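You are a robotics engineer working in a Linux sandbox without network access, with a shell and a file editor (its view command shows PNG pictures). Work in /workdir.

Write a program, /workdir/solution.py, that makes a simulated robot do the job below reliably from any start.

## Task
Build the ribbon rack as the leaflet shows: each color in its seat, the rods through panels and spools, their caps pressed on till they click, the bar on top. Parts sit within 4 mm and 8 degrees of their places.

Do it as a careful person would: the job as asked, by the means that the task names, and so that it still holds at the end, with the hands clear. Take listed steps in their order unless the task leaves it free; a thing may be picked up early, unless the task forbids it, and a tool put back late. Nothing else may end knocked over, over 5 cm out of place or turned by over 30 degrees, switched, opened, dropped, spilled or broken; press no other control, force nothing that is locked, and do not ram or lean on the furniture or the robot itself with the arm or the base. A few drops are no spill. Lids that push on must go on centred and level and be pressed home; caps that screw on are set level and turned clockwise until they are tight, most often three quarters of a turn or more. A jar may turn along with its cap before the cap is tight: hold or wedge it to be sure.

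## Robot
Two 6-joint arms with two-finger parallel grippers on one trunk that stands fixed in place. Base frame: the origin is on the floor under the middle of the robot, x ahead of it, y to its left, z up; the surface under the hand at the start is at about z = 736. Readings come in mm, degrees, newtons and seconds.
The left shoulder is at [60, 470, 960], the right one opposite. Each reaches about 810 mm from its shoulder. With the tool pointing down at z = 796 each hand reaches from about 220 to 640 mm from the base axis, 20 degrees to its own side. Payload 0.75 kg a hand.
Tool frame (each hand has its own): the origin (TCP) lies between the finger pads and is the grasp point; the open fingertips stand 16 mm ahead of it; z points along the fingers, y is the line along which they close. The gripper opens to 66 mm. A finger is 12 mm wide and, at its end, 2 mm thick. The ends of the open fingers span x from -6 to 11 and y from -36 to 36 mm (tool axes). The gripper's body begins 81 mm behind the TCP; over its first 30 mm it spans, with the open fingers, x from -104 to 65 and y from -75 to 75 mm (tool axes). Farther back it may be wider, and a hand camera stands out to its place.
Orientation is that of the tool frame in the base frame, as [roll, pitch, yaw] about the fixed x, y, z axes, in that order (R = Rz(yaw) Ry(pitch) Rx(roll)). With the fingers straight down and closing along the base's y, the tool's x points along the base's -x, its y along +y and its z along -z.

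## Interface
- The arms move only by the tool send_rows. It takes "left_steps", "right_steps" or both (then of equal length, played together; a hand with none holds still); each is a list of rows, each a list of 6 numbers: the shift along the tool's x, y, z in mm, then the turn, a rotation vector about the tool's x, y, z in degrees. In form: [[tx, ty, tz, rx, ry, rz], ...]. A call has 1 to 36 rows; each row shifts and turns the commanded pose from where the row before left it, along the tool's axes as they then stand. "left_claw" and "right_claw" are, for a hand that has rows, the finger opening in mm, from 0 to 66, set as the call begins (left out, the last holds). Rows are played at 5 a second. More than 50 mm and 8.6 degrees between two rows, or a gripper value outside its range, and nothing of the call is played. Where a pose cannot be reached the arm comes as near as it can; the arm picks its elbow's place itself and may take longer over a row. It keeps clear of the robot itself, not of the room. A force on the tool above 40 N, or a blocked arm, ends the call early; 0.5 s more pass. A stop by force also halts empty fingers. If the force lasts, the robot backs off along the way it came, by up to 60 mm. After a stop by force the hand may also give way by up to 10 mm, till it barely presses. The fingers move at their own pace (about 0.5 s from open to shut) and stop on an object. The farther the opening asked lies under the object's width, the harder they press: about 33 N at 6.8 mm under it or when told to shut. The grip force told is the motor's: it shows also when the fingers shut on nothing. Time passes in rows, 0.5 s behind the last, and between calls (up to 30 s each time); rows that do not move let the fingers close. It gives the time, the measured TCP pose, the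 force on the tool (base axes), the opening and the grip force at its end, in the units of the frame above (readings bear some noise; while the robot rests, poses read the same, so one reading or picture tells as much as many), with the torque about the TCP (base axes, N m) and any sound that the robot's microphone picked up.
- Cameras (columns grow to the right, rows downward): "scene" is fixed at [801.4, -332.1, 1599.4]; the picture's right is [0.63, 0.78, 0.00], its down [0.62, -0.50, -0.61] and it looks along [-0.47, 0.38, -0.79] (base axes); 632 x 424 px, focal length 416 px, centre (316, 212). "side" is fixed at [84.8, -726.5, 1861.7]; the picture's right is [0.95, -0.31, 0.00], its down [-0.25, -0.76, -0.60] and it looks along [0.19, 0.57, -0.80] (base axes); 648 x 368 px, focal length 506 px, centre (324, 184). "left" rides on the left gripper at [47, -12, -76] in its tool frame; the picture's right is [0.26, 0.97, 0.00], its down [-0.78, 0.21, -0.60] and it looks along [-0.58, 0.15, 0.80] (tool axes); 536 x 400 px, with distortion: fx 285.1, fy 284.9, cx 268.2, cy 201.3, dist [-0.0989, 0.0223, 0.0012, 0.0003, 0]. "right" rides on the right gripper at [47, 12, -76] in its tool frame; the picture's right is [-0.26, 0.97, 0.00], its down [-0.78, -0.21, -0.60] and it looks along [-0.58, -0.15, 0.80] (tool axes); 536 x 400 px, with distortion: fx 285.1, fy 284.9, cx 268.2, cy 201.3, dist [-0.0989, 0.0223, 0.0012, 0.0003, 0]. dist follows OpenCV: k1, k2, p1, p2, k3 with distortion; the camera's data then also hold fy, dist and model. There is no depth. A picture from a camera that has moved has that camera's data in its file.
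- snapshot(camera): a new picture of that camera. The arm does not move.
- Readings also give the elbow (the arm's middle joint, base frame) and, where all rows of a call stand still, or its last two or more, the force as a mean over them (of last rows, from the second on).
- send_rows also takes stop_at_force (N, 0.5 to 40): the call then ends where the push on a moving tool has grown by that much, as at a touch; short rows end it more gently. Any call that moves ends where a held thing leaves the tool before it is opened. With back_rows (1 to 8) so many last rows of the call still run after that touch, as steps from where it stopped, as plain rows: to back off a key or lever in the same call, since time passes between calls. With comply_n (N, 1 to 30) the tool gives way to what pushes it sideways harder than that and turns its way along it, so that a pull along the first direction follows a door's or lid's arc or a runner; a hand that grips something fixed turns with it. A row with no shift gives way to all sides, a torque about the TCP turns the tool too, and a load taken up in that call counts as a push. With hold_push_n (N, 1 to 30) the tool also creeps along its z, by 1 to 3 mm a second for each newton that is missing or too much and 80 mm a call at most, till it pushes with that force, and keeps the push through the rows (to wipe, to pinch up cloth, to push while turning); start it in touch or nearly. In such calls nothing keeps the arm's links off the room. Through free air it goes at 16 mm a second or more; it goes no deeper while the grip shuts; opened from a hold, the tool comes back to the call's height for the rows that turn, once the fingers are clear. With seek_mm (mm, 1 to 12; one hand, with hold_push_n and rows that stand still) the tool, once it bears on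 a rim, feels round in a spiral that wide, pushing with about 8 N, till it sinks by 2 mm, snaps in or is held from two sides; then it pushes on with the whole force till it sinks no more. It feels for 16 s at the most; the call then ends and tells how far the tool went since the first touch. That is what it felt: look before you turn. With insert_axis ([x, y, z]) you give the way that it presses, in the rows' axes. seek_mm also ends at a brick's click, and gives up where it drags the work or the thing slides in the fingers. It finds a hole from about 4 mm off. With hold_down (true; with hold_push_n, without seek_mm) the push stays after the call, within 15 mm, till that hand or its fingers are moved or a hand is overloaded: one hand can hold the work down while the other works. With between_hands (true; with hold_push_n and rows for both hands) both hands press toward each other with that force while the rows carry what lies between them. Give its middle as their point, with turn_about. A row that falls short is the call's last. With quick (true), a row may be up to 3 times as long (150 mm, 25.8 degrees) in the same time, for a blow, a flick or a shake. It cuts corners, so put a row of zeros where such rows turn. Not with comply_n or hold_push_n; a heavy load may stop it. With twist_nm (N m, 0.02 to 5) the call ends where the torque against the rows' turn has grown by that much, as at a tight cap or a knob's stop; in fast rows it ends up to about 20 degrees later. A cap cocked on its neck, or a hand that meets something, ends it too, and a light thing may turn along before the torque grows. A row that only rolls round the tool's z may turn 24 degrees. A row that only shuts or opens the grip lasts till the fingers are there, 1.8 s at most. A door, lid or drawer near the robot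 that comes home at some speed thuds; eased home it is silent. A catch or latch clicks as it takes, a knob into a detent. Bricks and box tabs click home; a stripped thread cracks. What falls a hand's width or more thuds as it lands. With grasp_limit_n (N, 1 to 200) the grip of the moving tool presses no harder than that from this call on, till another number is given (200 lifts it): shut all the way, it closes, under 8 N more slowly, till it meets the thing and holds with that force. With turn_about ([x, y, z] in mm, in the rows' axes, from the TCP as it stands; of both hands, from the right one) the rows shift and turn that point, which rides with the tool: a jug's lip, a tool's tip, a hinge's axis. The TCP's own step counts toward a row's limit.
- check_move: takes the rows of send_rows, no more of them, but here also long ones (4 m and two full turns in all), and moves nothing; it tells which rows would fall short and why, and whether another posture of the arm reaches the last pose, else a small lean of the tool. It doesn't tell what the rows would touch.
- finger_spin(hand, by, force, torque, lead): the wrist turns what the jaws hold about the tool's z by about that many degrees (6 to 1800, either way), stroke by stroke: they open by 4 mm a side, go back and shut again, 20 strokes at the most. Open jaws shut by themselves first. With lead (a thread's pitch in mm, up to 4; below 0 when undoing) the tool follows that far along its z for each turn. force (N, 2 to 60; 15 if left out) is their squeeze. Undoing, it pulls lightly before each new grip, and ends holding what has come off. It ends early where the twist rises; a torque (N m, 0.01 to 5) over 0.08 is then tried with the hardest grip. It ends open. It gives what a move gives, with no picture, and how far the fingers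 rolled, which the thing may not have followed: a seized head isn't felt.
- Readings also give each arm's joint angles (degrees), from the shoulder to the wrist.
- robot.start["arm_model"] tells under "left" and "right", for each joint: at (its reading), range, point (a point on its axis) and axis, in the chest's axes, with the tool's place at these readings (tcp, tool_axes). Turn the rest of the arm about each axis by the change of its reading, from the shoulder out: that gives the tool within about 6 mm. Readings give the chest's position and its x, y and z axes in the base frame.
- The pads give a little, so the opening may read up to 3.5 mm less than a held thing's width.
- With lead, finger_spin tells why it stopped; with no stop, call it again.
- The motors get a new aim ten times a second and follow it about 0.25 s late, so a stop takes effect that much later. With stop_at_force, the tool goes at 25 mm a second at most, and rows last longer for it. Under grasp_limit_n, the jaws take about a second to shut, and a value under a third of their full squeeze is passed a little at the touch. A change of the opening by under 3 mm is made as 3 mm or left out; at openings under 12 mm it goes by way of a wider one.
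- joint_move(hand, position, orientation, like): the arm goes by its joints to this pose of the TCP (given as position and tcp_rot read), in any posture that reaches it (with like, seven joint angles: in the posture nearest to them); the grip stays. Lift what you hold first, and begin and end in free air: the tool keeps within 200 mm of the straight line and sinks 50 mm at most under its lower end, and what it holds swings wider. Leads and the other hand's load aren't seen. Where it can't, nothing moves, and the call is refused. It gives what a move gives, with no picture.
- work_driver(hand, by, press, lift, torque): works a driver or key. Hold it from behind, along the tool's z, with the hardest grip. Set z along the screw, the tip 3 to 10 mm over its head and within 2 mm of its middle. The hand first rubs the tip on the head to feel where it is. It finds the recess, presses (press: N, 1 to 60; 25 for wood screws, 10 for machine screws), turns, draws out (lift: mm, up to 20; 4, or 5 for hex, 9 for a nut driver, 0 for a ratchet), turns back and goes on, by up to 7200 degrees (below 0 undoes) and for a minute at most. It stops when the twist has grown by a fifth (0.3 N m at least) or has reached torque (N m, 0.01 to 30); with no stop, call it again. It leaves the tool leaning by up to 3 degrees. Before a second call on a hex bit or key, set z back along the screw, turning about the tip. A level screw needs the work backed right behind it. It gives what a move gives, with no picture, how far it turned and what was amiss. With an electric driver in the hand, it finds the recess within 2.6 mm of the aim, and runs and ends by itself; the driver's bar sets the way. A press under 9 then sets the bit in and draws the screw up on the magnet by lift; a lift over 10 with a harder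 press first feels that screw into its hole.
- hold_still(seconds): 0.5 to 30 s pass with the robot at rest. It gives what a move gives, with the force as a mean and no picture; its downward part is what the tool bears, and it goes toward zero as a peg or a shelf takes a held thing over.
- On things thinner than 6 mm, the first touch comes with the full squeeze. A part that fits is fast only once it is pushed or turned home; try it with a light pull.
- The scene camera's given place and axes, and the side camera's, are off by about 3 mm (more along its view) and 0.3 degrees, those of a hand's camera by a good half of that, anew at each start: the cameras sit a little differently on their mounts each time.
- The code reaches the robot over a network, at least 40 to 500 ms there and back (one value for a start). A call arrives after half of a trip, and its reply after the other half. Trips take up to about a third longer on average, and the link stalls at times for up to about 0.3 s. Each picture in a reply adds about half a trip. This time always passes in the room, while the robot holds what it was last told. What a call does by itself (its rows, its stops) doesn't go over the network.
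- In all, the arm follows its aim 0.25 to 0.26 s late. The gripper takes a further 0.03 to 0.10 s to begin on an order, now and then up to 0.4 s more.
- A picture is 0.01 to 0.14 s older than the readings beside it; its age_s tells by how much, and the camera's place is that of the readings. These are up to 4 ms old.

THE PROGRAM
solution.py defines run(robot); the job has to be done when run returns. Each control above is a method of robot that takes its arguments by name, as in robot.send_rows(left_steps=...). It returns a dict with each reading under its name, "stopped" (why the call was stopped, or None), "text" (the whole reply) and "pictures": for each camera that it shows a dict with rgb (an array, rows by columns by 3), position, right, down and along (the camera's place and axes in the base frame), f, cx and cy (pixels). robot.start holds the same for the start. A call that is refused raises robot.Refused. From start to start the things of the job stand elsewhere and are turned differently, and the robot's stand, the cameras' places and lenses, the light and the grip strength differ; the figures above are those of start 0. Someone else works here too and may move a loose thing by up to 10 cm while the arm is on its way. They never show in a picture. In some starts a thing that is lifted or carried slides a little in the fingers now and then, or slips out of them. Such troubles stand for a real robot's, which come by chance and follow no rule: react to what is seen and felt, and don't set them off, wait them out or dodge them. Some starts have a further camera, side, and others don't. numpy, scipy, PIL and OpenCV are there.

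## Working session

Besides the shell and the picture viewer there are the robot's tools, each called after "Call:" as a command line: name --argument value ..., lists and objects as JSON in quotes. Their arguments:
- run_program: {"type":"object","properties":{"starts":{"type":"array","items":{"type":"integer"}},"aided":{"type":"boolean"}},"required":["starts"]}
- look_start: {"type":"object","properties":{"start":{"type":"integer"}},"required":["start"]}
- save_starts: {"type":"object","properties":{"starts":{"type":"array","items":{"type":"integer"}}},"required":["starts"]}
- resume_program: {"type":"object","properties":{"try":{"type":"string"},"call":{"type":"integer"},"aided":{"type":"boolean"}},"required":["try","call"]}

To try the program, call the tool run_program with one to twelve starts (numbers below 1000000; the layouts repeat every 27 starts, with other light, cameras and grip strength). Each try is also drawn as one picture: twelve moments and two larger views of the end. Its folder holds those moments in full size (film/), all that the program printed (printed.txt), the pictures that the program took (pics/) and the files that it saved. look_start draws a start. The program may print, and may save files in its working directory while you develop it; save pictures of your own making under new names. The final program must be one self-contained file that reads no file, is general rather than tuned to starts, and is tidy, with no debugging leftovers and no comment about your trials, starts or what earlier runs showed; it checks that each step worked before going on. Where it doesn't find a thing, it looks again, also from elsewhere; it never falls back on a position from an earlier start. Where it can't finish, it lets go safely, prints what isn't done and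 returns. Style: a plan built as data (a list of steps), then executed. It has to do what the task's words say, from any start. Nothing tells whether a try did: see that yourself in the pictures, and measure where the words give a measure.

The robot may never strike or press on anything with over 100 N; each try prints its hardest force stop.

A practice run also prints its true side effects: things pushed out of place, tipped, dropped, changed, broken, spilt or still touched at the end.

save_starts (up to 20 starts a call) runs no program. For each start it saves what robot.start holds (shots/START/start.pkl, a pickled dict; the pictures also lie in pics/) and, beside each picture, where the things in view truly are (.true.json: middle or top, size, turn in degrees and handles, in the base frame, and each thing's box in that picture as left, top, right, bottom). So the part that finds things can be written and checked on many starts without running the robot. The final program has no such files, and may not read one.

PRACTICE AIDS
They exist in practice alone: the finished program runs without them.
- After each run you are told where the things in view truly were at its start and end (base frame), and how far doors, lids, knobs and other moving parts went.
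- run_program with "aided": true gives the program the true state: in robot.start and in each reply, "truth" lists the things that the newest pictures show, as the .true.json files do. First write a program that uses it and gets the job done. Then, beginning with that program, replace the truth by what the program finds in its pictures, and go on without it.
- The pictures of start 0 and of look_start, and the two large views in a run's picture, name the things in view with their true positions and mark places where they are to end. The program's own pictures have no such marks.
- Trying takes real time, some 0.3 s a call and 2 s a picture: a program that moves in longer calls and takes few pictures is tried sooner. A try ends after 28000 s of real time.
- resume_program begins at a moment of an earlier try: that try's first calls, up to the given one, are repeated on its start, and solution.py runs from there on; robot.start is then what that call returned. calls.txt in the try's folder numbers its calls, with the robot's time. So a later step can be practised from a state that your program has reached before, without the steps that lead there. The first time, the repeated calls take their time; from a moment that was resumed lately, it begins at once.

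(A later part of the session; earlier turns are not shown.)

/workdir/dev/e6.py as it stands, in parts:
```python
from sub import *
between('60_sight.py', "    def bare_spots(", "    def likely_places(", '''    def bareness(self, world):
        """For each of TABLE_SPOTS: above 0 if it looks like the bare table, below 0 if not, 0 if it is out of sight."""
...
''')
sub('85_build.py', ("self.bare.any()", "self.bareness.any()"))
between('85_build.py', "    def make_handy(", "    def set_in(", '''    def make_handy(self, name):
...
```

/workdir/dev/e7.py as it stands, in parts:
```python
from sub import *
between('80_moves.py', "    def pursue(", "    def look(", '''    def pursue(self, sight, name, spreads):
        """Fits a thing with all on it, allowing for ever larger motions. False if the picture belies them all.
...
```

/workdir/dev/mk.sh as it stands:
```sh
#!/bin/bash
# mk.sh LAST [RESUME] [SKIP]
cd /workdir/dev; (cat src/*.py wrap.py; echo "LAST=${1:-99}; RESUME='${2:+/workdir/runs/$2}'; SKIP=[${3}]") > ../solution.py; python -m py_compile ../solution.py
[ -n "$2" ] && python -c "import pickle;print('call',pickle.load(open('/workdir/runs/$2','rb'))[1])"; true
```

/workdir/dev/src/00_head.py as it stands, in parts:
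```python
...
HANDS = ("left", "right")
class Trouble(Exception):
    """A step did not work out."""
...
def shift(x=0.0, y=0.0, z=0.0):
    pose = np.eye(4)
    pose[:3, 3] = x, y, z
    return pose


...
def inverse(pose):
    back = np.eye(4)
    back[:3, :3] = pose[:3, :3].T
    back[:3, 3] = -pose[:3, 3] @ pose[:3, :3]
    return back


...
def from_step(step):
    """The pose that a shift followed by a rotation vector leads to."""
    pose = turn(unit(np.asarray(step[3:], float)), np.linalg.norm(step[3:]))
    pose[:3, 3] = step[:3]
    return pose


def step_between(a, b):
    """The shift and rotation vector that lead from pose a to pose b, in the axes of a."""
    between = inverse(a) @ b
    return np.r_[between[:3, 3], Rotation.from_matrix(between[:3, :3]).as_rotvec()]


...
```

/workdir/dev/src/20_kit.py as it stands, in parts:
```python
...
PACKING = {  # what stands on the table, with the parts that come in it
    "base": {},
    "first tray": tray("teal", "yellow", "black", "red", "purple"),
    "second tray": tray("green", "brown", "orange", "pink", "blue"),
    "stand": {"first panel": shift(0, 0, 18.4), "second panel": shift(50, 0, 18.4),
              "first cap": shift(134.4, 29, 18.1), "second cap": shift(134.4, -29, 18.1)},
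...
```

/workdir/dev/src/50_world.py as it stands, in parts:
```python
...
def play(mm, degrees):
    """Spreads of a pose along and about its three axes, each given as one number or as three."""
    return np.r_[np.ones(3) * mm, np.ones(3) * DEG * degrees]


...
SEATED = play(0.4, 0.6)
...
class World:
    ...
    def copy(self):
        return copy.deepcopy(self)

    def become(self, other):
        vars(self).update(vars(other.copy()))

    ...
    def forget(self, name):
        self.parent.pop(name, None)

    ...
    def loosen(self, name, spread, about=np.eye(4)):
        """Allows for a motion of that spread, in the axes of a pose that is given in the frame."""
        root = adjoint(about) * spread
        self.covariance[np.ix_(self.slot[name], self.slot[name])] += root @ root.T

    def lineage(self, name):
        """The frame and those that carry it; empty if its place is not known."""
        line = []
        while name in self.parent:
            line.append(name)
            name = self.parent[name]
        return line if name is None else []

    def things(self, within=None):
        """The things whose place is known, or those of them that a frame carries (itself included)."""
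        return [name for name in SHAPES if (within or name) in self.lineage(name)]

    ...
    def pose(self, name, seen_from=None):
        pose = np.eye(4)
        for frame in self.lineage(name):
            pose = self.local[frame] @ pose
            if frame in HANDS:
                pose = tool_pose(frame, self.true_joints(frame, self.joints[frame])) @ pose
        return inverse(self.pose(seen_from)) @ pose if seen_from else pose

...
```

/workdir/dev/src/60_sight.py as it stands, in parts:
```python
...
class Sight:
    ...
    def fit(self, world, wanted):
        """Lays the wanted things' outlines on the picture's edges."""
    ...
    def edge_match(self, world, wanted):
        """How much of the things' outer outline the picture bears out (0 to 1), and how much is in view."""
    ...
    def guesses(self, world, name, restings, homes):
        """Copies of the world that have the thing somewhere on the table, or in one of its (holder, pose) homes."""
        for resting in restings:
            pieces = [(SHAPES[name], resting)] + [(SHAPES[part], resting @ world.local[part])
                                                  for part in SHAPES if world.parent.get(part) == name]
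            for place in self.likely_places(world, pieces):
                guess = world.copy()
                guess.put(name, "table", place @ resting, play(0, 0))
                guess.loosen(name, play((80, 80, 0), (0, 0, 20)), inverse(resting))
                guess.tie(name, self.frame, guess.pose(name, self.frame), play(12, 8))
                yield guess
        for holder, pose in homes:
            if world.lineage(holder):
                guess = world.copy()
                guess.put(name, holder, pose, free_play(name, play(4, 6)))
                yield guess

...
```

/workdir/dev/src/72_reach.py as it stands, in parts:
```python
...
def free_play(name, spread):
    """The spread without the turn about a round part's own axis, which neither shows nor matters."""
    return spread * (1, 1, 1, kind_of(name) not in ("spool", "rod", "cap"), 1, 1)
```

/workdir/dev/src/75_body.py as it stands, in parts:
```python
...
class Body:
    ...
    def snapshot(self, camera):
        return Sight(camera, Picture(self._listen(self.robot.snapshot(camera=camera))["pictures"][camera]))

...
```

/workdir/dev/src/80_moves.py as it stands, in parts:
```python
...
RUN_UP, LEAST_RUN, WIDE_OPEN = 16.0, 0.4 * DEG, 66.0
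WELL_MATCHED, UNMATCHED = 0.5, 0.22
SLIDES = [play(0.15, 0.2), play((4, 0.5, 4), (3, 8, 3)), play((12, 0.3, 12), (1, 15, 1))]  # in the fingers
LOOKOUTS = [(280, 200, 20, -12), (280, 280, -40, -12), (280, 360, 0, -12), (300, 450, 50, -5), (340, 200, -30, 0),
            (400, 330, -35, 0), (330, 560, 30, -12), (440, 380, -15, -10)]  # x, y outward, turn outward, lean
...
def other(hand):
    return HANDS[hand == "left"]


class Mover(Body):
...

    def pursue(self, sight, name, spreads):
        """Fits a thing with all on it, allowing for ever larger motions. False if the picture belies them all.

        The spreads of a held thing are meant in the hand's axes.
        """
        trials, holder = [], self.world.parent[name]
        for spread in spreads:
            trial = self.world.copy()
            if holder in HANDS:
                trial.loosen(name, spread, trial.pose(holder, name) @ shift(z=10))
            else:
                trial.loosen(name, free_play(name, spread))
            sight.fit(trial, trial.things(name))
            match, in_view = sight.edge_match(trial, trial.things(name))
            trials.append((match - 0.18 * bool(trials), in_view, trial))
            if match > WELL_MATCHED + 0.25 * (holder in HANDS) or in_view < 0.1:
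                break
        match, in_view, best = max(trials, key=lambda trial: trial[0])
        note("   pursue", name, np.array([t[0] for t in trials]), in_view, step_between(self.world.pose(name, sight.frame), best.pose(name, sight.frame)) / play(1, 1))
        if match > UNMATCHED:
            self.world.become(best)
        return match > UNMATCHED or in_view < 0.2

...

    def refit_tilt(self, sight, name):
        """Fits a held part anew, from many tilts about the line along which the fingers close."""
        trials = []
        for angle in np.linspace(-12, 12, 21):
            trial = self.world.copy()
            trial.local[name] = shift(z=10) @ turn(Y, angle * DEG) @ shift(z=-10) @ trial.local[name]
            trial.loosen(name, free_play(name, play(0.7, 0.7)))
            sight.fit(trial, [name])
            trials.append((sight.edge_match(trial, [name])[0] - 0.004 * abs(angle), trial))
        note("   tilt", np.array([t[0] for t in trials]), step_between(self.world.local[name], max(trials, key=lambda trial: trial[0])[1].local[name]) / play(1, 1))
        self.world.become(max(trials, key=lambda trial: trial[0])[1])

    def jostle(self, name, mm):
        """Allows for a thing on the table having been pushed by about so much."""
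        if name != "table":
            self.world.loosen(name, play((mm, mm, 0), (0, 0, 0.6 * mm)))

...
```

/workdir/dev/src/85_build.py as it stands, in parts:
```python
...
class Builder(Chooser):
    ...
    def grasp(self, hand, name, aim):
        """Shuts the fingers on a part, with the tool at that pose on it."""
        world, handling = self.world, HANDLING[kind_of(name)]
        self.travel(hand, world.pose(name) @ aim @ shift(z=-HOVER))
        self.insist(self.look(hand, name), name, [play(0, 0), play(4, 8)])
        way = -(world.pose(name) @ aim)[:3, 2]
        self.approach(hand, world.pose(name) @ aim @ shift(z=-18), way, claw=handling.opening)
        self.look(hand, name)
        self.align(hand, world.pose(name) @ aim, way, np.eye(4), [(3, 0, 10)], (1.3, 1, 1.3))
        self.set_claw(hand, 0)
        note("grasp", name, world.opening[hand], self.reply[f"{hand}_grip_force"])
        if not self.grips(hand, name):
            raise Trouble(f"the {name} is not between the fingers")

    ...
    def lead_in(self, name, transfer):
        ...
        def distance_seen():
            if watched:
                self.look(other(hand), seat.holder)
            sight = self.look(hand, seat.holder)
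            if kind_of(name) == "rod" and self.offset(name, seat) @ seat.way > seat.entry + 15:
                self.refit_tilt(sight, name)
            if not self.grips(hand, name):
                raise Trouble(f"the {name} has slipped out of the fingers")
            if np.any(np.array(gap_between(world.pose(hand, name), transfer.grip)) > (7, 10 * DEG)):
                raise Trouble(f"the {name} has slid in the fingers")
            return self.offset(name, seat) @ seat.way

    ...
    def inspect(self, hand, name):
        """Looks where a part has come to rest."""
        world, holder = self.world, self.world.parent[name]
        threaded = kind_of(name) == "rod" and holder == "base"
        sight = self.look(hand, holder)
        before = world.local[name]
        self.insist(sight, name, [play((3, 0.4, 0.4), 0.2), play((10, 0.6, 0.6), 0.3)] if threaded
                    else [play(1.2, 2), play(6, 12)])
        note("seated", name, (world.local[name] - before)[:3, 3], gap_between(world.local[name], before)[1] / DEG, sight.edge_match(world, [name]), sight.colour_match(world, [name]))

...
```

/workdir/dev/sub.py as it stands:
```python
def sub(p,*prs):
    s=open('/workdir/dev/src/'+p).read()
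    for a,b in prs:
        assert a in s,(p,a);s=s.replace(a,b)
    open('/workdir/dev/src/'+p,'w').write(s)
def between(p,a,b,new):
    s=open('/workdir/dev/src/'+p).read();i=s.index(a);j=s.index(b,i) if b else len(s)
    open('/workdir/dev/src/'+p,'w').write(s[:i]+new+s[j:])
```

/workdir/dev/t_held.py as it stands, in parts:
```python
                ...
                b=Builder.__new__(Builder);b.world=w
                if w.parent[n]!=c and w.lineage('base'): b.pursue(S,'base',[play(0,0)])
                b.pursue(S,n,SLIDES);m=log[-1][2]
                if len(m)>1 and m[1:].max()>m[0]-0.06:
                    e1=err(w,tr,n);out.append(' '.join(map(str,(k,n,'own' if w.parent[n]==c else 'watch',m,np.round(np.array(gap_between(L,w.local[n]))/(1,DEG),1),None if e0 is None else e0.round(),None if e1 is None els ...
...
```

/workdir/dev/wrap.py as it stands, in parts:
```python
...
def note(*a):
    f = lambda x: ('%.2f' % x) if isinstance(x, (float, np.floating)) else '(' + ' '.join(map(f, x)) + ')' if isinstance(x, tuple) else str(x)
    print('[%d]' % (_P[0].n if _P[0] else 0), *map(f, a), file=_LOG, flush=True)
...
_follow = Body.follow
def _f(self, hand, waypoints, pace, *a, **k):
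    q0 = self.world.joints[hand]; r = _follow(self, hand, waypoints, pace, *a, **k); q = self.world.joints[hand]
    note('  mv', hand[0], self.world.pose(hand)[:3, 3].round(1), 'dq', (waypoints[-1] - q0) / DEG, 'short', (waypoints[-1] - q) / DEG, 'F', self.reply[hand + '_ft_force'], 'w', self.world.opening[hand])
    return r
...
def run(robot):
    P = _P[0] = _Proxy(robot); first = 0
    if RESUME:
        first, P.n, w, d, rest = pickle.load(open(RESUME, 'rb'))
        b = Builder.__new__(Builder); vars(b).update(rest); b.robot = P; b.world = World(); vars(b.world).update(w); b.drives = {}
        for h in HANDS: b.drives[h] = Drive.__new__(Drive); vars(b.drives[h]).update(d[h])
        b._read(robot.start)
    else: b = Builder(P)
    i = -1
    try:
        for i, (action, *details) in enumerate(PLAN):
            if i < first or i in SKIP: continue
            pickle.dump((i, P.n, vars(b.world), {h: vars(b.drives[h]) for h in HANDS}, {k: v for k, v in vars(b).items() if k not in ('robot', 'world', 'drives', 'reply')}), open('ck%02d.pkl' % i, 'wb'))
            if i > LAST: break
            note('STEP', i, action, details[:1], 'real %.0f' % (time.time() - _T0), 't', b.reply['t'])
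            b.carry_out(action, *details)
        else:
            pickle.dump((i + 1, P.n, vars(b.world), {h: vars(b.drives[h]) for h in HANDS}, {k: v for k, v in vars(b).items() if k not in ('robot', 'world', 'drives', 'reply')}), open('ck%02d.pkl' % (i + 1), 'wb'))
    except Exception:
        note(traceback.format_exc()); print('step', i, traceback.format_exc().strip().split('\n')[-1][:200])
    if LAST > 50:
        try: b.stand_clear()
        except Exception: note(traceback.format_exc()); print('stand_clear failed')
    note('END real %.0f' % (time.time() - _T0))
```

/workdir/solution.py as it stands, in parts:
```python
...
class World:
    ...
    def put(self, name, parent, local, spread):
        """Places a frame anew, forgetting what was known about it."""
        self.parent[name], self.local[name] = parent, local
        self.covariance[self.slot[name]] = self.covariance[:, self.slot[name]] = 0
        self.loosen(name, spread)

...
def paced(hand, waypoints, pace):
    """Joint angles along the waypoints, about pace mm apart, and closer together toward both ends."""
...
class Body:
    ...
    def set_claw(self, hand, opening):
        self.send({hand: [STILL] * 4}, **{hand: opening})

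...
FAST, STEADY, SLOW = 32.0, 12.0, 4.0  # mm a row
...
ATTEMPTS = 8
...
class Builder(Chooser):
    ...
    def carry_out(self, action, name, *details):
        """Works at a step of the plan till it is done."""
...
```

```bash
cd /workdir/dev; cat > e8.py <<'EOF'
from sub import *
between('80_moves.py', "    def pursue(", "    def jostle(", '''    def tried_fit(self, sight, name, spread, about=np.eye(4), start=np.zeros(6)):
        """Fits a thing with all on it in a copy of the world, after a step and a loosening in the axes of a pose."""
        trial = self.world.copy()
        trial.local[name] = trial.local[name] @ about @ from_step(start) @ inverse(about)
        trial.loosen(name, spread, about)
        sight.fit(trial, trial.things(name))
        return Fit(*sight.edge_match(trial, trial.things(name)), trial)

    def insist(self, sight, name, spreads):
        """Fits a thing, allowing for a larger motion if the picture belies the smaller. Else the thing is lost."""
        best = near = self.tried_fit(sight, name, free_play(name, spreads[0]))
        if near.match < WELL_MATCHED and near.in_view > 0.1:
            far = self.tried_fit(sight, name, free_play(name, spreads[1]))
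            best = far if far.match > max(near.match, UNMATCHED) + CLEARLY_BETTER else near
        note("   pursue", name, np.array([near.match, best.match]), best.in_view, step_between(self.world.pose(name, sight.frame), best.world.pose(name, sight.frame)) / play(1, 1))
        if best.match > UNMATCHED:
            self.world.become(best.world)
        elif best.in_view > 0.2:
            self.world.forget(name)
            raise Trouble(f"the {name} is not where it was")

    def fit_held(self, sight, name):
        """Fits a held part. The worse it matches, the farther it is sought along the fingers' faces."""
        pads = self.world.pose(self.world.parent[name], name) @ shift(z=10)
        best = near = self.tried_fit(sight, name, play(0.15, 0.2), pads)
        for number, spread in enumerate([SLIDE, FAR_SLIDE] + [SLIDE] * 20):
            if best.match > (0.75 if number < 2 else 0.4) or near.in_view < 0.1:
                break
            far = self.tried_fit(sight, name, spread, pads, sight.random.normal(0, FAR_SLIDE) * (number >= 2))
            if far.match > max(best.match, max(near.match, UNMATCHED) + CLEARLY_BETTER):
                best = far
        note("   pursue", name, np.array([near.match, best.match, number]), best.in_view, step_between(self.world.pose(name, sight.frame), best.world.pose(name, sight.frame)) / play(1, 1))
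        if best.match > UNMATCHED:
            self.world.become(best.world)

    def fit_tilt(self, sight, name):
        """Fits a held part anew, from many tilts about the line along which the fingers close."""
        pads, angles = self.world.pose(self.world.parent[name], name) @ shift(z=10), np.linspace(-12, 12, 21)
        fits = [self.tried_fit(sight, name, play(0.7, 0.7), pads, play(0, angle * Y)) for angle in angles]
        best = np.argmax([fit.match for fit in fits] - 0.004 * np.abs(angles))
        note("   tilt", np.array([fit.match for fit in fits]), step_between(self.world.local[name], fits[best].world.local[name]) / play(1, 1))
        self.world.become(fits[best].world)

    def look(self, camera, focus):
        """Takes a picture and corrects the world by it: first what the hand holds, then the focus, then the rest."""
        sight, world = self.snapshot(camera), self.world
        held = world.things("left") + world.things("right")
        main = dict.fromkeys(world.lineage(focus)[-2:-1] + held)
        for name in sorted(main, key=lambda name: world.parent[name] != camera):
            if name in held:
                self.fit_held(sight, name)
            else:
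                self.insist(sight, name, [play(0, 0), play((8, 8, 0), (0, 0, 5)) if name in PACKING else play(8, 15)])
        sight.fit(world, [name for name in world.things() if world.lineage(name)[-2] not in main])
        return sight

''')
sub('80_moves.py', ("WELL_MATCHED, UNMATCHED = 0.5, 0.22\nSLIDES = [play(0.15, 0.2), play((4, 0.5, 4), (3, 8, 3)), play((12, 0.3, 12), (1, 15, 1))]  # in the fingers\n",
'''WELL_MATCHED, UNMATCHED, CLEARLY_BETTER = 0.5, 0.22, 0.18
SLIDE, FAR_SLIDE = play((4, 0.5, 4), (3, 8, 3)), play((11, 0.3, 11), (1, 13, 1))  # between the fingers
Fit = collections.namedtuple("Fit", "match in_view world")
'''))
EOF
PYTHONPATH=. python e8.py; grep -n "lineage(name)\[-2\]" src/*.py; python - <<'EOF'
s=open('t_held.py').read()
s=s.replace("b.pursue(S,'base',[play(0,0)])","S.fit(w,w.things('base'))").replace("b.pursue(S,n,SLIDES)","b.fit_held(S,n)").replace("if len(m)>1 and m[1:].max()>m[0]-0.06:","if m[1]>m[0] or m[2]>2:")
open('t_held.py','w').write(s)
EOF
export OMP_NUM_THREADS=1 OPENBLAS_NUM_THREADS=1; (python t_held.py 025_start9 025_start12 025_start13 025_start3 '023*' > o1.txt &  python t_held.py 025_start10 025_start16 025_start19 025_start24 > o2.txt; wait); cat o1.txt o2.txt
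```

```text
src/80_moves.py:152:        sight.fit(world, [name for name in world.things() if world.lineage(name)[-2] not in main])
/025_start9 58 14s
168 orange spool own [0.45 0.76 1.  ] [0.9 7.4] [ 1.  0. -1.] [ 0.  0. -0.]
286 first panel own [0.54 0.88 2.  ] [24.6 11.4] [-10. -11.  10.] [2. 0. 1.]
289 first panel watch [0.14 0.6  5.  ] [25.2 11.8] [-14.  -5.   9.] [ 1. -2.  0.]
290 first panel own [0.45 0.85 1.  ] [8.8 5.2] [-14.  -5.   9.] [-20.  -6.  11.]
292 first panel watch [0.05 0.76 5.  ] [25.1 12. ] [-16.  -5.   8.] [ 0. -1.  1.]
293 first panel own [0.47 0.69 2.  ] [6.2 3.2] [-16.  -5.   8.] [-20.  -6.   5.]
300 first panel watch [0.1 0.4 2. ] [15.4  6.8] [-19.  -6.   6.] [-11.  -6.  16.]
303 first panel watch [ 0.1   0.63 16.  ] [25.9  9.4] [-19.  -6.   5.] [ 1. -3. -1.]
304 first panel own [0.4  0.76 3.  ] [36.6 29.8] [-19.  -6.   5.] [-39.  -8.   5.]
025_start12 116 30s
357 first rod own [ 0.36  0.36 21.  ] [0.6 1.4] [-0. -0.  2.] [-1. -0. -0.]
485 second cap own [ 0.34  0.34 21.  ] [0.  0.2] None None
512 bar own [ 0.4  0.4 21. ] [0.1 0.1] [ 1. -1.  0.] [ 1. -1.  0.]
025_start13 103 16s
271 first panel watch [0.44 0.75 2.  ] [3.6 3.5] [ 0.  0. -0.] [ 0.  2. -1.]
/025_start3 104 19s
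414 first cap watch [ 0.1  0.1 21. ] [0. 0.] None None
/023_start1 119 21s
410 first cap own [0.35 0.54 2.  ] [3.2 1. ] None None
414 first cap watch [ 0.37  0.37 21.  ] [0.3 1.2] None None
023_start11 120 21s
122 brown spool own [0.54 0.91 1.  ] [1.5 2.4] [-1. -0. -1.] [-2. -0.  1.]
228 yellow spool own [0.52 0.7  2.  ] [1.1 2.1] [-0.  0. -1.] [-0. -1.  0.]
434 first cap watch [ 0.28  0.48 14.  ] [4.3 2.5] None None
/023_start2 96 16s
422 second cap watch [ 0.17  0.17 21.  ] [0. 0.] None None
023_start21 138 27s
438 first cap watch [ 0.31  0.31 21.  ] [0. 0.] None None
569 second cap own [0.   0.57 2.  ] [15.7  7.3] None None
575 second cap own [0.01 0.46 5.  ] [17.3 15.7] None None
581 second cap own [0.   0.58 2.  ] [16.9  0.8] None None
587 second cap own [0.   0.59 2.  ] [16.8  1.8] None None
593 second cap own [ 0.04  0.58 11.  ] [18.  13.7] None None
599 second cap own [ 0.03  0.53 11.  ] [18.2 14.6] None None
605 second cap own [0.   0.63 2.  ] [16.1 10.4] None None
611 second cap own [0.08 0.42 5.  ] [19.8  1.3] None None
023_start24 0 1s

/023_start8 162 28s

025_start10 132 28s
246 first panel watch [0.63 0.83 1.  ] [1.  2.7] [-2.  1.  1.] [-2.  1.  1.]
263 first panel watch [0.14 0.76 3.  ] [18.  10.7] [ -6.  -1. -15.] [-0.  1. -0.]
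266 first panel watch [0.04 0.73 2.  ] [17.8  9.6] [ -5.   0. -15.] [-0. -0.  0.]
277 first panel watch [0.18 0.76 2.  ] [16.7 10. ] [ -5.  -0. -14.] [ 0.  1. -0.]
280 first panel watch [0.13 0.78 2.  ] [16.   8.9] [ -6.   0. -13.] [-0.  0. -0.]
281 first panel own [0.53 0.72 2.  ] [4.6 3.2] [ -6.   0. -13.] [ -4.  -1. -11.]
291 first panel watch [0.21 0.75 2.  ] [14.   8.5] [ -4.  -1. -11.] [0. 0. 0.]
294 first panel watch [0.19 0.75 1.  ] [13.4  8.3] [ -5.  -0. -10.] [-0. -0.  0.]
295 first panel own [0.59 0.81 1.  ] [11.  7.] [ -5.  -0. -10.] [-1.  0. -2.]
303 first panel watch [0.14 0.77 1.  ] [6.  3.1] [-1.  3. -5.] [0. 1. 1.]
312 first panel own [0.65 0.9  1.  ] [5.  4.4] [ 0. -1.  1.] [1. 2. 1.]
315 first panel own [0.68 0.87 1.  ] [3.2 2.4] [ 0. -2.  1.] [-0.  0.  1.]
371 second panel own [0.54 0.8  1.  ] [2.2 1.3] [-1. -0.  1.] [-3. -0.  1.]
378 second panel watch [0.17 0.76 1.  ] [4.4 0.6] [-1.  0. -3.] [-1. -0.  1.]
025_start16 110 23s
56 purple spool own [0.42 0.76 2.  ] [3.5 8.1] [-1.  4.  1.] [-0.  0.  1.]
025_start19 120 33s
227 green spool own [0.41 0.6  2.  ] [0.8 1.8] [0. 0. 1.] [ 0. -0.  0.]
310 first panel watch [0.5  0.73 2.  ] [1.1 1. ] [-1. -0.  1.] [-0.  0.  1.]
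371 first rod own [ 0.39  0.39 21.  ] [0.1 0.1] [-1.  1.  1.] [-1.  1.  1.]
496 bar own [ 0.3  0.3 21. ] [0.4 1. ] [0. 0. 1.] [0. 0. 1.]
499 bar own [ 0.39  0.39 21.  ] [0.2 0.3] [-1.  0.  1.] [-1. -0.  0.]
025_start24 121 26s
56 pink spool own [0.64 0.94 1.  ] [2.5 2.6] [-1. -0. -0.] [-2. -3.  1.]
279 first panel watch [0.31 0.49 3.  ] [4.2 3.1] [-1. -0.  1.] [-1. -1.  5.]
352 first rod own [ 0.29  0.29 21.  ] [0.4 1.5] [-5.  1.  1.] [-6. -0. -1.]
382 second rod own [ 0.32  0.32 21.  ] [1.1 0.3] [-4.  0. -0.] [-4.  0. -1.]
457 second cap watch [0.32 0.55 2.  ] [0.7 0.4] None None
490 bar watch [0.49 0.7  2.  ] [1.8 2.6] [-1.  3.  2.] [-0.  3.  4.]
```

```bash
cd /workdir/dev; cat > e9.py <<'EOF'
from sub import *
between('80_moves.py', "    def look(", "    def jostle(", '''    def look(self, hand, *focus):
        """Corrects the world by a hand's picture: first what the hand holds, then the focus, then the rest."""
        sight, world = self.snapshot(hand), self.world
        main = dict.fromkeys(world.lineage(name)[-2] for name in (*world.things(hand), *focus) if name != "table")
        for name in main:
            if world.parent[name] in HANDS:
                self.fit_held(sight, name)
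            else:
                self.insist(sight, name, play(0, 0), play((8, 8, 0), (0, 0, 5)) if name in PACKING else play(8, 15))
        sight.fit(world, [name for name in world.things() if world.lineage(name)[-2] not in main])
        return sight

''')
sub('80_moves.py', ("def insist(self, sight, name, spreads):", "def insist(self, sight, name, small, large):"),
("Fits a thing, allowing for a larger motion if the picture belies the smaller. Else the thing is lost.", "Fits a thing, allowing for a small motion or else for a large one. If neither will do, it is lost."),
("spreads[0]", "small"), ("spreads[1]", "large"), ("= 0.5, 0.22, 0.18", "= 0.75, 0.22, 0.18"),
("(0.75 if number < 2 else 0.4)", "(WELL_MATCHED if number < 2 else UNMATCHED + CLEARLY_BETTER)"))
sub('85_build.py', ("name, [play(0, 0), play(4, 8)])", "name, play(0, 0), play(4, 8))"),
("self.look(other(hand), seat.holder)", "self.look(other(hand), seat.holder, name)"), ("refit_tilt", "fit_tilt"),
('''        self.insist(sight, name, [play((3, 0.4, 0.4), 0.2), play((10, 0.6, 0.6), 0.3)] if threaded
                    else [play(1.2, 2), play(6, 12)])
''', '''        if threaded:
            self.insist(sight, name, play((3, 0.4, 0.4), 0.2), play((10, 0.6, 0.6), 0.3))
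        else:
            self.insist(sight, name, play(1.2, 2), play(6, 12))
'''))
sub('60_sight.py', ('''        for holder, pose in homes:
''', '''        for (holder, pose), spread in itertools.product(homes, (SEATED, play(4, 6))):
'''), ("free_play(name, play(4, 6)))", "free_play(name, spread))"))
EOF
PYTHONPATH=. python e9.py; grep -n "pursue\|insist" src/*.py | cut -c1-140; ./mk.sh 99; cd ../runs; for d in 025*; do echo $d $(grep -c CAUGHT $d/log.txt) $(grep CAUGHT $d/log.txt | awk '{print $3 $4}' | uniq -c | tr -s ' \n' ' ') $(tail -1 $d/log.txt); done; grep -h "snap\|click" -B2 025_start1*/log.txt | cut -c1-150 | head -40
```

```text
src/80_moves.py:107:    def insist(self, sight, name, small, large):
src/80_moves.py:113:        note("   pursue", name, np.array([near.match, best.match]), best.in_view, step_between(self.world.pose(name, sig
src/80_moves.py:130:        note("   pursue", name, np.array([near.match, best.match, number]), best.in_view, step_between(self.world.pose(n
src/80_moves.py:150:                self.insist(sight, name, play(0, 0), play((8, 8, 0), (0, 0, 5)) if name in PACKING else play(8, 15))
src/85_build.py:70:        self.insist(self.look(hand, name), name, play(0, 0), play(4, 8))
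src/85_build.py:182:            self.insist(sight, name, play((3, 0.4, 0.4), 0.2), play((10, 0.6, 0.6), 0.3))
src/85_build.py:184:            self.insist(sight, name, play(1.2, 2), play(6, 12))
025_start10 3 2 firstpanel 1 secondpanel [545] END real 1575
025_start12 3 3 firstpanel [530] END real 1683
025_start13 1 1 purplespool [469] END real 1375
025_start16 0 [514] END real 1675
025_start19 3 1 redspool 1 firstpanel 1 secondpanel [513] END real 1489
025_start24 2 1 firstpanel 1 firstcap [507] END real 1507
025_start3 0 [503] END real 1470
025_start9 42 42 firstpanel [736] END real 1887
[472] squeeze (8 12) left [-94.41  37.66  50.53] [ 0.02  0.05 -0.08 -0.06  0.32  0.32] [1.4, 11.0, 0.1] 20.50
[472] squeeze (8 12) right [97.28 37.13 53.81] [ 0.06 -0.02 -0.19 -0.17  0.16 -0.21] [2.6, -10.3, -2.6] 20.50
[473] REPLY None {'heard': 'snap'} ['heard: snap']
--
[508] squeeze (8 12) left [-92.99 -32.18  49.91] [ 0.05 -0.04  0.08 -0.05  0.    0.72] [-4.2, 14.0, 1.3] 20.50
[508] squeeze (8 12) right [ 95.83 -46.51  48.89] [ 0.02 -0.05  0.08 -0.58  0.31  0.34] [0.0, -13.5, -3.8] 20.80
[509] REPLY None {'heard': 'snap'} ['heard: snap']
--
[454] squeeze (12 16) left [-91.93  35.15  48.6 ] [ 0.07 -0.09  0.13 -0.16 -0.22 -0.44] [-3.7, 16.9, -1.6] 20.40
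[454] squeeze (12 16) right [97.61 38.79 53.9 ] [-0.02 -0.02  0.1  -0.14  0.46 -0.14] [13.4, -8.2, -4.1] 20.60
[455] REPLY None {'heard': 'snap'} ['heard: snap']
--
[488] squeeze (8 12) left [-92.49 -32.4   50.94] [ 0.02 -0.03  0.04 -0.13  0.06 -0.36] [-1.8, 14.3, 0.3] 20.40
[488] squeeze (8 12) right [ 97.49 -33.69  55.15] [ 0.07  0.09  0.17  0.16 -0.12 -0.27] [-3.5, -14.5, 1.6] 20.60
[489] REPLY None {'heard': 'snap'} ['heard: snap']
--
[396] squeeze (8 12) left [-94.73  36.99  50.47] [ 0.03  0.04  0.01 -0.07 -0.05 -0.12] [-7.9, 13.7, 1.8] 20.50
[396] squeeze (8 12) right [97.04 31.77 54.67] [-0.04 -0.01  0.01 -0.04  0.08 -0.2 ] [0.0, -14.3, -3.1] 20.90
[397] REPLY None {'heard': 'snap'} ['heard: snap']
--
[430] squeeze (8 12) left [-92.4 -31.8  50.4] [ 0.04  0.05  0.04 -0.23 -0.13  0.45] [-5.2, 12.4, 4.9] 20.60
[430] squeeze (8 12) right [ 97.88 -39.15  54.09] [ 0.14 -0.02  0.05 -0.09  0.06 -0.42] [0.8, -13.5, 0.4] 21.10
[431] REPLY None {'heard': 'snap'} ['heard: snap']
--
[441] squeeze (8 12) left [-95.14  37.2   50.1 ] [ 0.02  0.08 -0.06 -0.14  0.06  0.17] [-7.3, 15.1, 2.6] 20.50
[441] squeeze (8 12) right [98.16 37.06 52.97] [ 0.09 -0.04  0.02 -0.15 -0.21 -0.29] [-1.9, -13.5, -1.0] 21.10
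[442] REPLY None {'heard': 'snap'} ['heard: snap']
--
[476] squeeze (8 12) left [-93.47 -32.56  48.4 ] [ 0.03  0.06 -0.1  -0.28  0.06 -0.37] [-2.1, 13.9, 1.9] 20.50
[476] squeeze (8 12) right [ 97.09 -43.02  52.08] [ 0.01 -0.06  0.12  0.16 -0.28 -0.1 ] [0.5, -9.0, -0.6] 20.90
[477] REPLY None {'heard': 'snap'} ['heard: snap']
--
[440] squeeze (8 12) left [-92.26  38.27  50.47] [ 0.07  0.03 -0.03 -0.06 -0.07 -0.03] [-6.7, 15.5, 0.9] 20.40
[440] squeeze (8 12) right [99.22 31.61 54.91] [ 0.13 -0.05  0.27  0.   -0.58  0.12] [-6.5, -17.4, 0.6] 20.90
[441] REPLY None {'heard': 'snap'} ['heard: snap']
--
[475] squeeze (8 12) left [-93.41 -32.7   50.47] [ 0.15 -0.01 -0.01 -0.27  0.04  0.  ] [1.1, 13.7, 1.6] 20.40
[475] squeeze (8 12) right [ 97.42 -37.63  53.04] [ 0.07 -0.05  0.04  0.09  0.18  0.31] [10.8, -6.9, -3.4] 20.60
[476] REPLY None {'heard': 'snap'} ['heard: snap']
```

```bash
cd /workdir/runs/025_start16; ls; ls film; du -sh /workdir/runs; df -h /workdir | tail -1
```

```text
calls.txt
ck00.pkl
ck01.pkl
ck02.pkl
ck03.pkl
ck04.pkl
ck05.pkl
ck06.pkl
ck07.pkl
ck08.pkl
ck09.pkl
ck10.pkl
ck11.pkl
ck12.pkl
ck13.pkl
ck14.pkl
ck15.pkl
ck16.pkl
ck17.pkl
ck18.pkl
film
film.png
log.txt
looks
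pics
printed.txt
solution.py
00_0s.png
01_36s.png
02_102s.png
03_126s.png
04_182s.png
05_229s.png
06_320s.png
07_397s.png
08_551s.png
09_681s.png
10_891s.png
11_981s.png
4.2G	/workdir/runs
/dev/vda        252G  6.3G   75G   8% /
```

View /workdir/runs/025_start16/film.png

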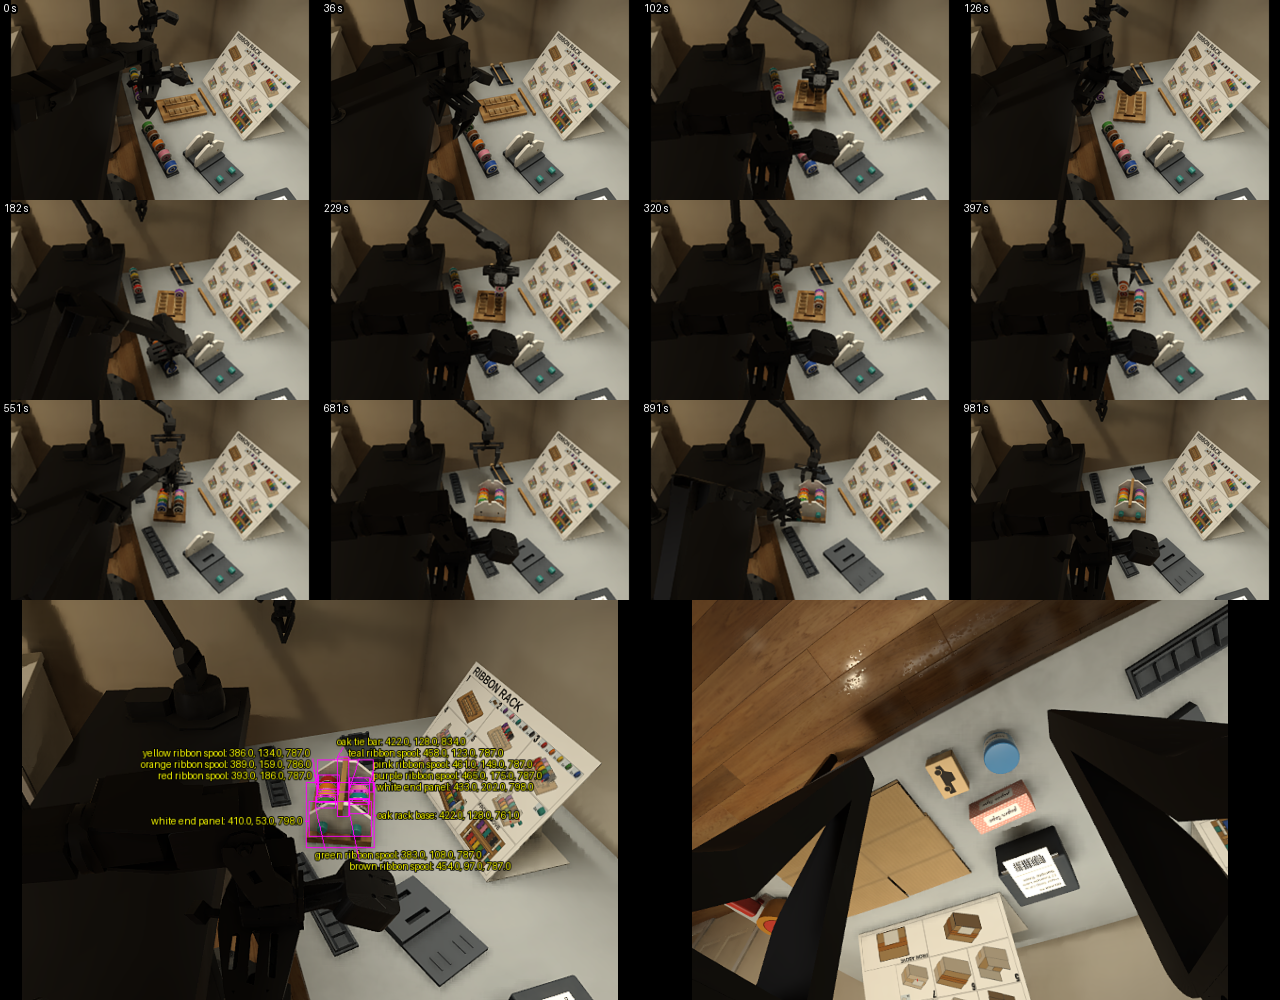

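```bash
cd /workdir/dev; grep -h "left the tool" ../runs/023_start8/log.txt | cut -c1-120 | head -2; python - <<'EOF'
s=open('wrap.py').read()
s=s.replace('''    q0 = self.world.joints[hand]; r = _follow''','''    for n in self.world.things(hand):
        if pace == FAST and n in DROPS:
            path = paced(hand, [self.world.joints[hand], *waypoints], 3); _follow(self, hand, list(path[:2 + int(len(path) * DROPS.pop(n) * (0.6 + 0.8 * (self.reply['t'] * 1.37 % 1)))]), pace)
            note('DROP', n, self.world.pose(n)[:3, 3]); self.set_claw(hand, self.world.opening[hand] + 8); self.set_claw(hand, 0); raise Trouble('dropped for a test')
    q0 = self.world.joints[hand]; r = _follow''')
s=s.replace('''            b.carry_out(action, *details)
''','''            try: b.carry_out(action, *details)
            except Trouble as e:
                if not GO_ON: raise
                note('FAILED', e); print('FAILED', e); b.world.put(details[0], 'table', shift(0, 2000), SEATED)
''')
open('wrap.py','w').write(s)
s=open('mk.sh').read()
s=s.replace('SKIP=[${3}]"','SKIP=[${3}]; DROPS={${4}}; GO_ON=bool(DROPS); ATTEMPTS=4 if GO_ON else ATTEMPTS"')
open('mk.sh','w').write(s)
EOF
./mk.sh 99 "" 5,6,7,8,9,10,14,16 '"purple spool":.15,"pink spool":.5,"teal spool":.8,"brown spool":.1,"first rod":.3,"first cap":.3,"bar":.5'; tail -1 ../solution.py
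```

```text
[619] REPLY stopped in row 6 (left hand): the held thing left the tool; the commanded pose is now the measured one {} ['
[619] TROUBLE a move was cut short: stopped in row 6 (left hand): the held thing left the tool; the commanded pose is no
LAST=99; RESUME=''; SKIP=[5,6,7,8,9,10,14,16]; DROPS={"purple spool":.15,"pink spool":.5,"teal spool":.8,"brown spool":.1,"first rod":.3,"first cap":.3,"bar":.5}; GO_ON=bool(DROPS); ATTEMPTS=4 if GO_ON else ATTEMPTS
```

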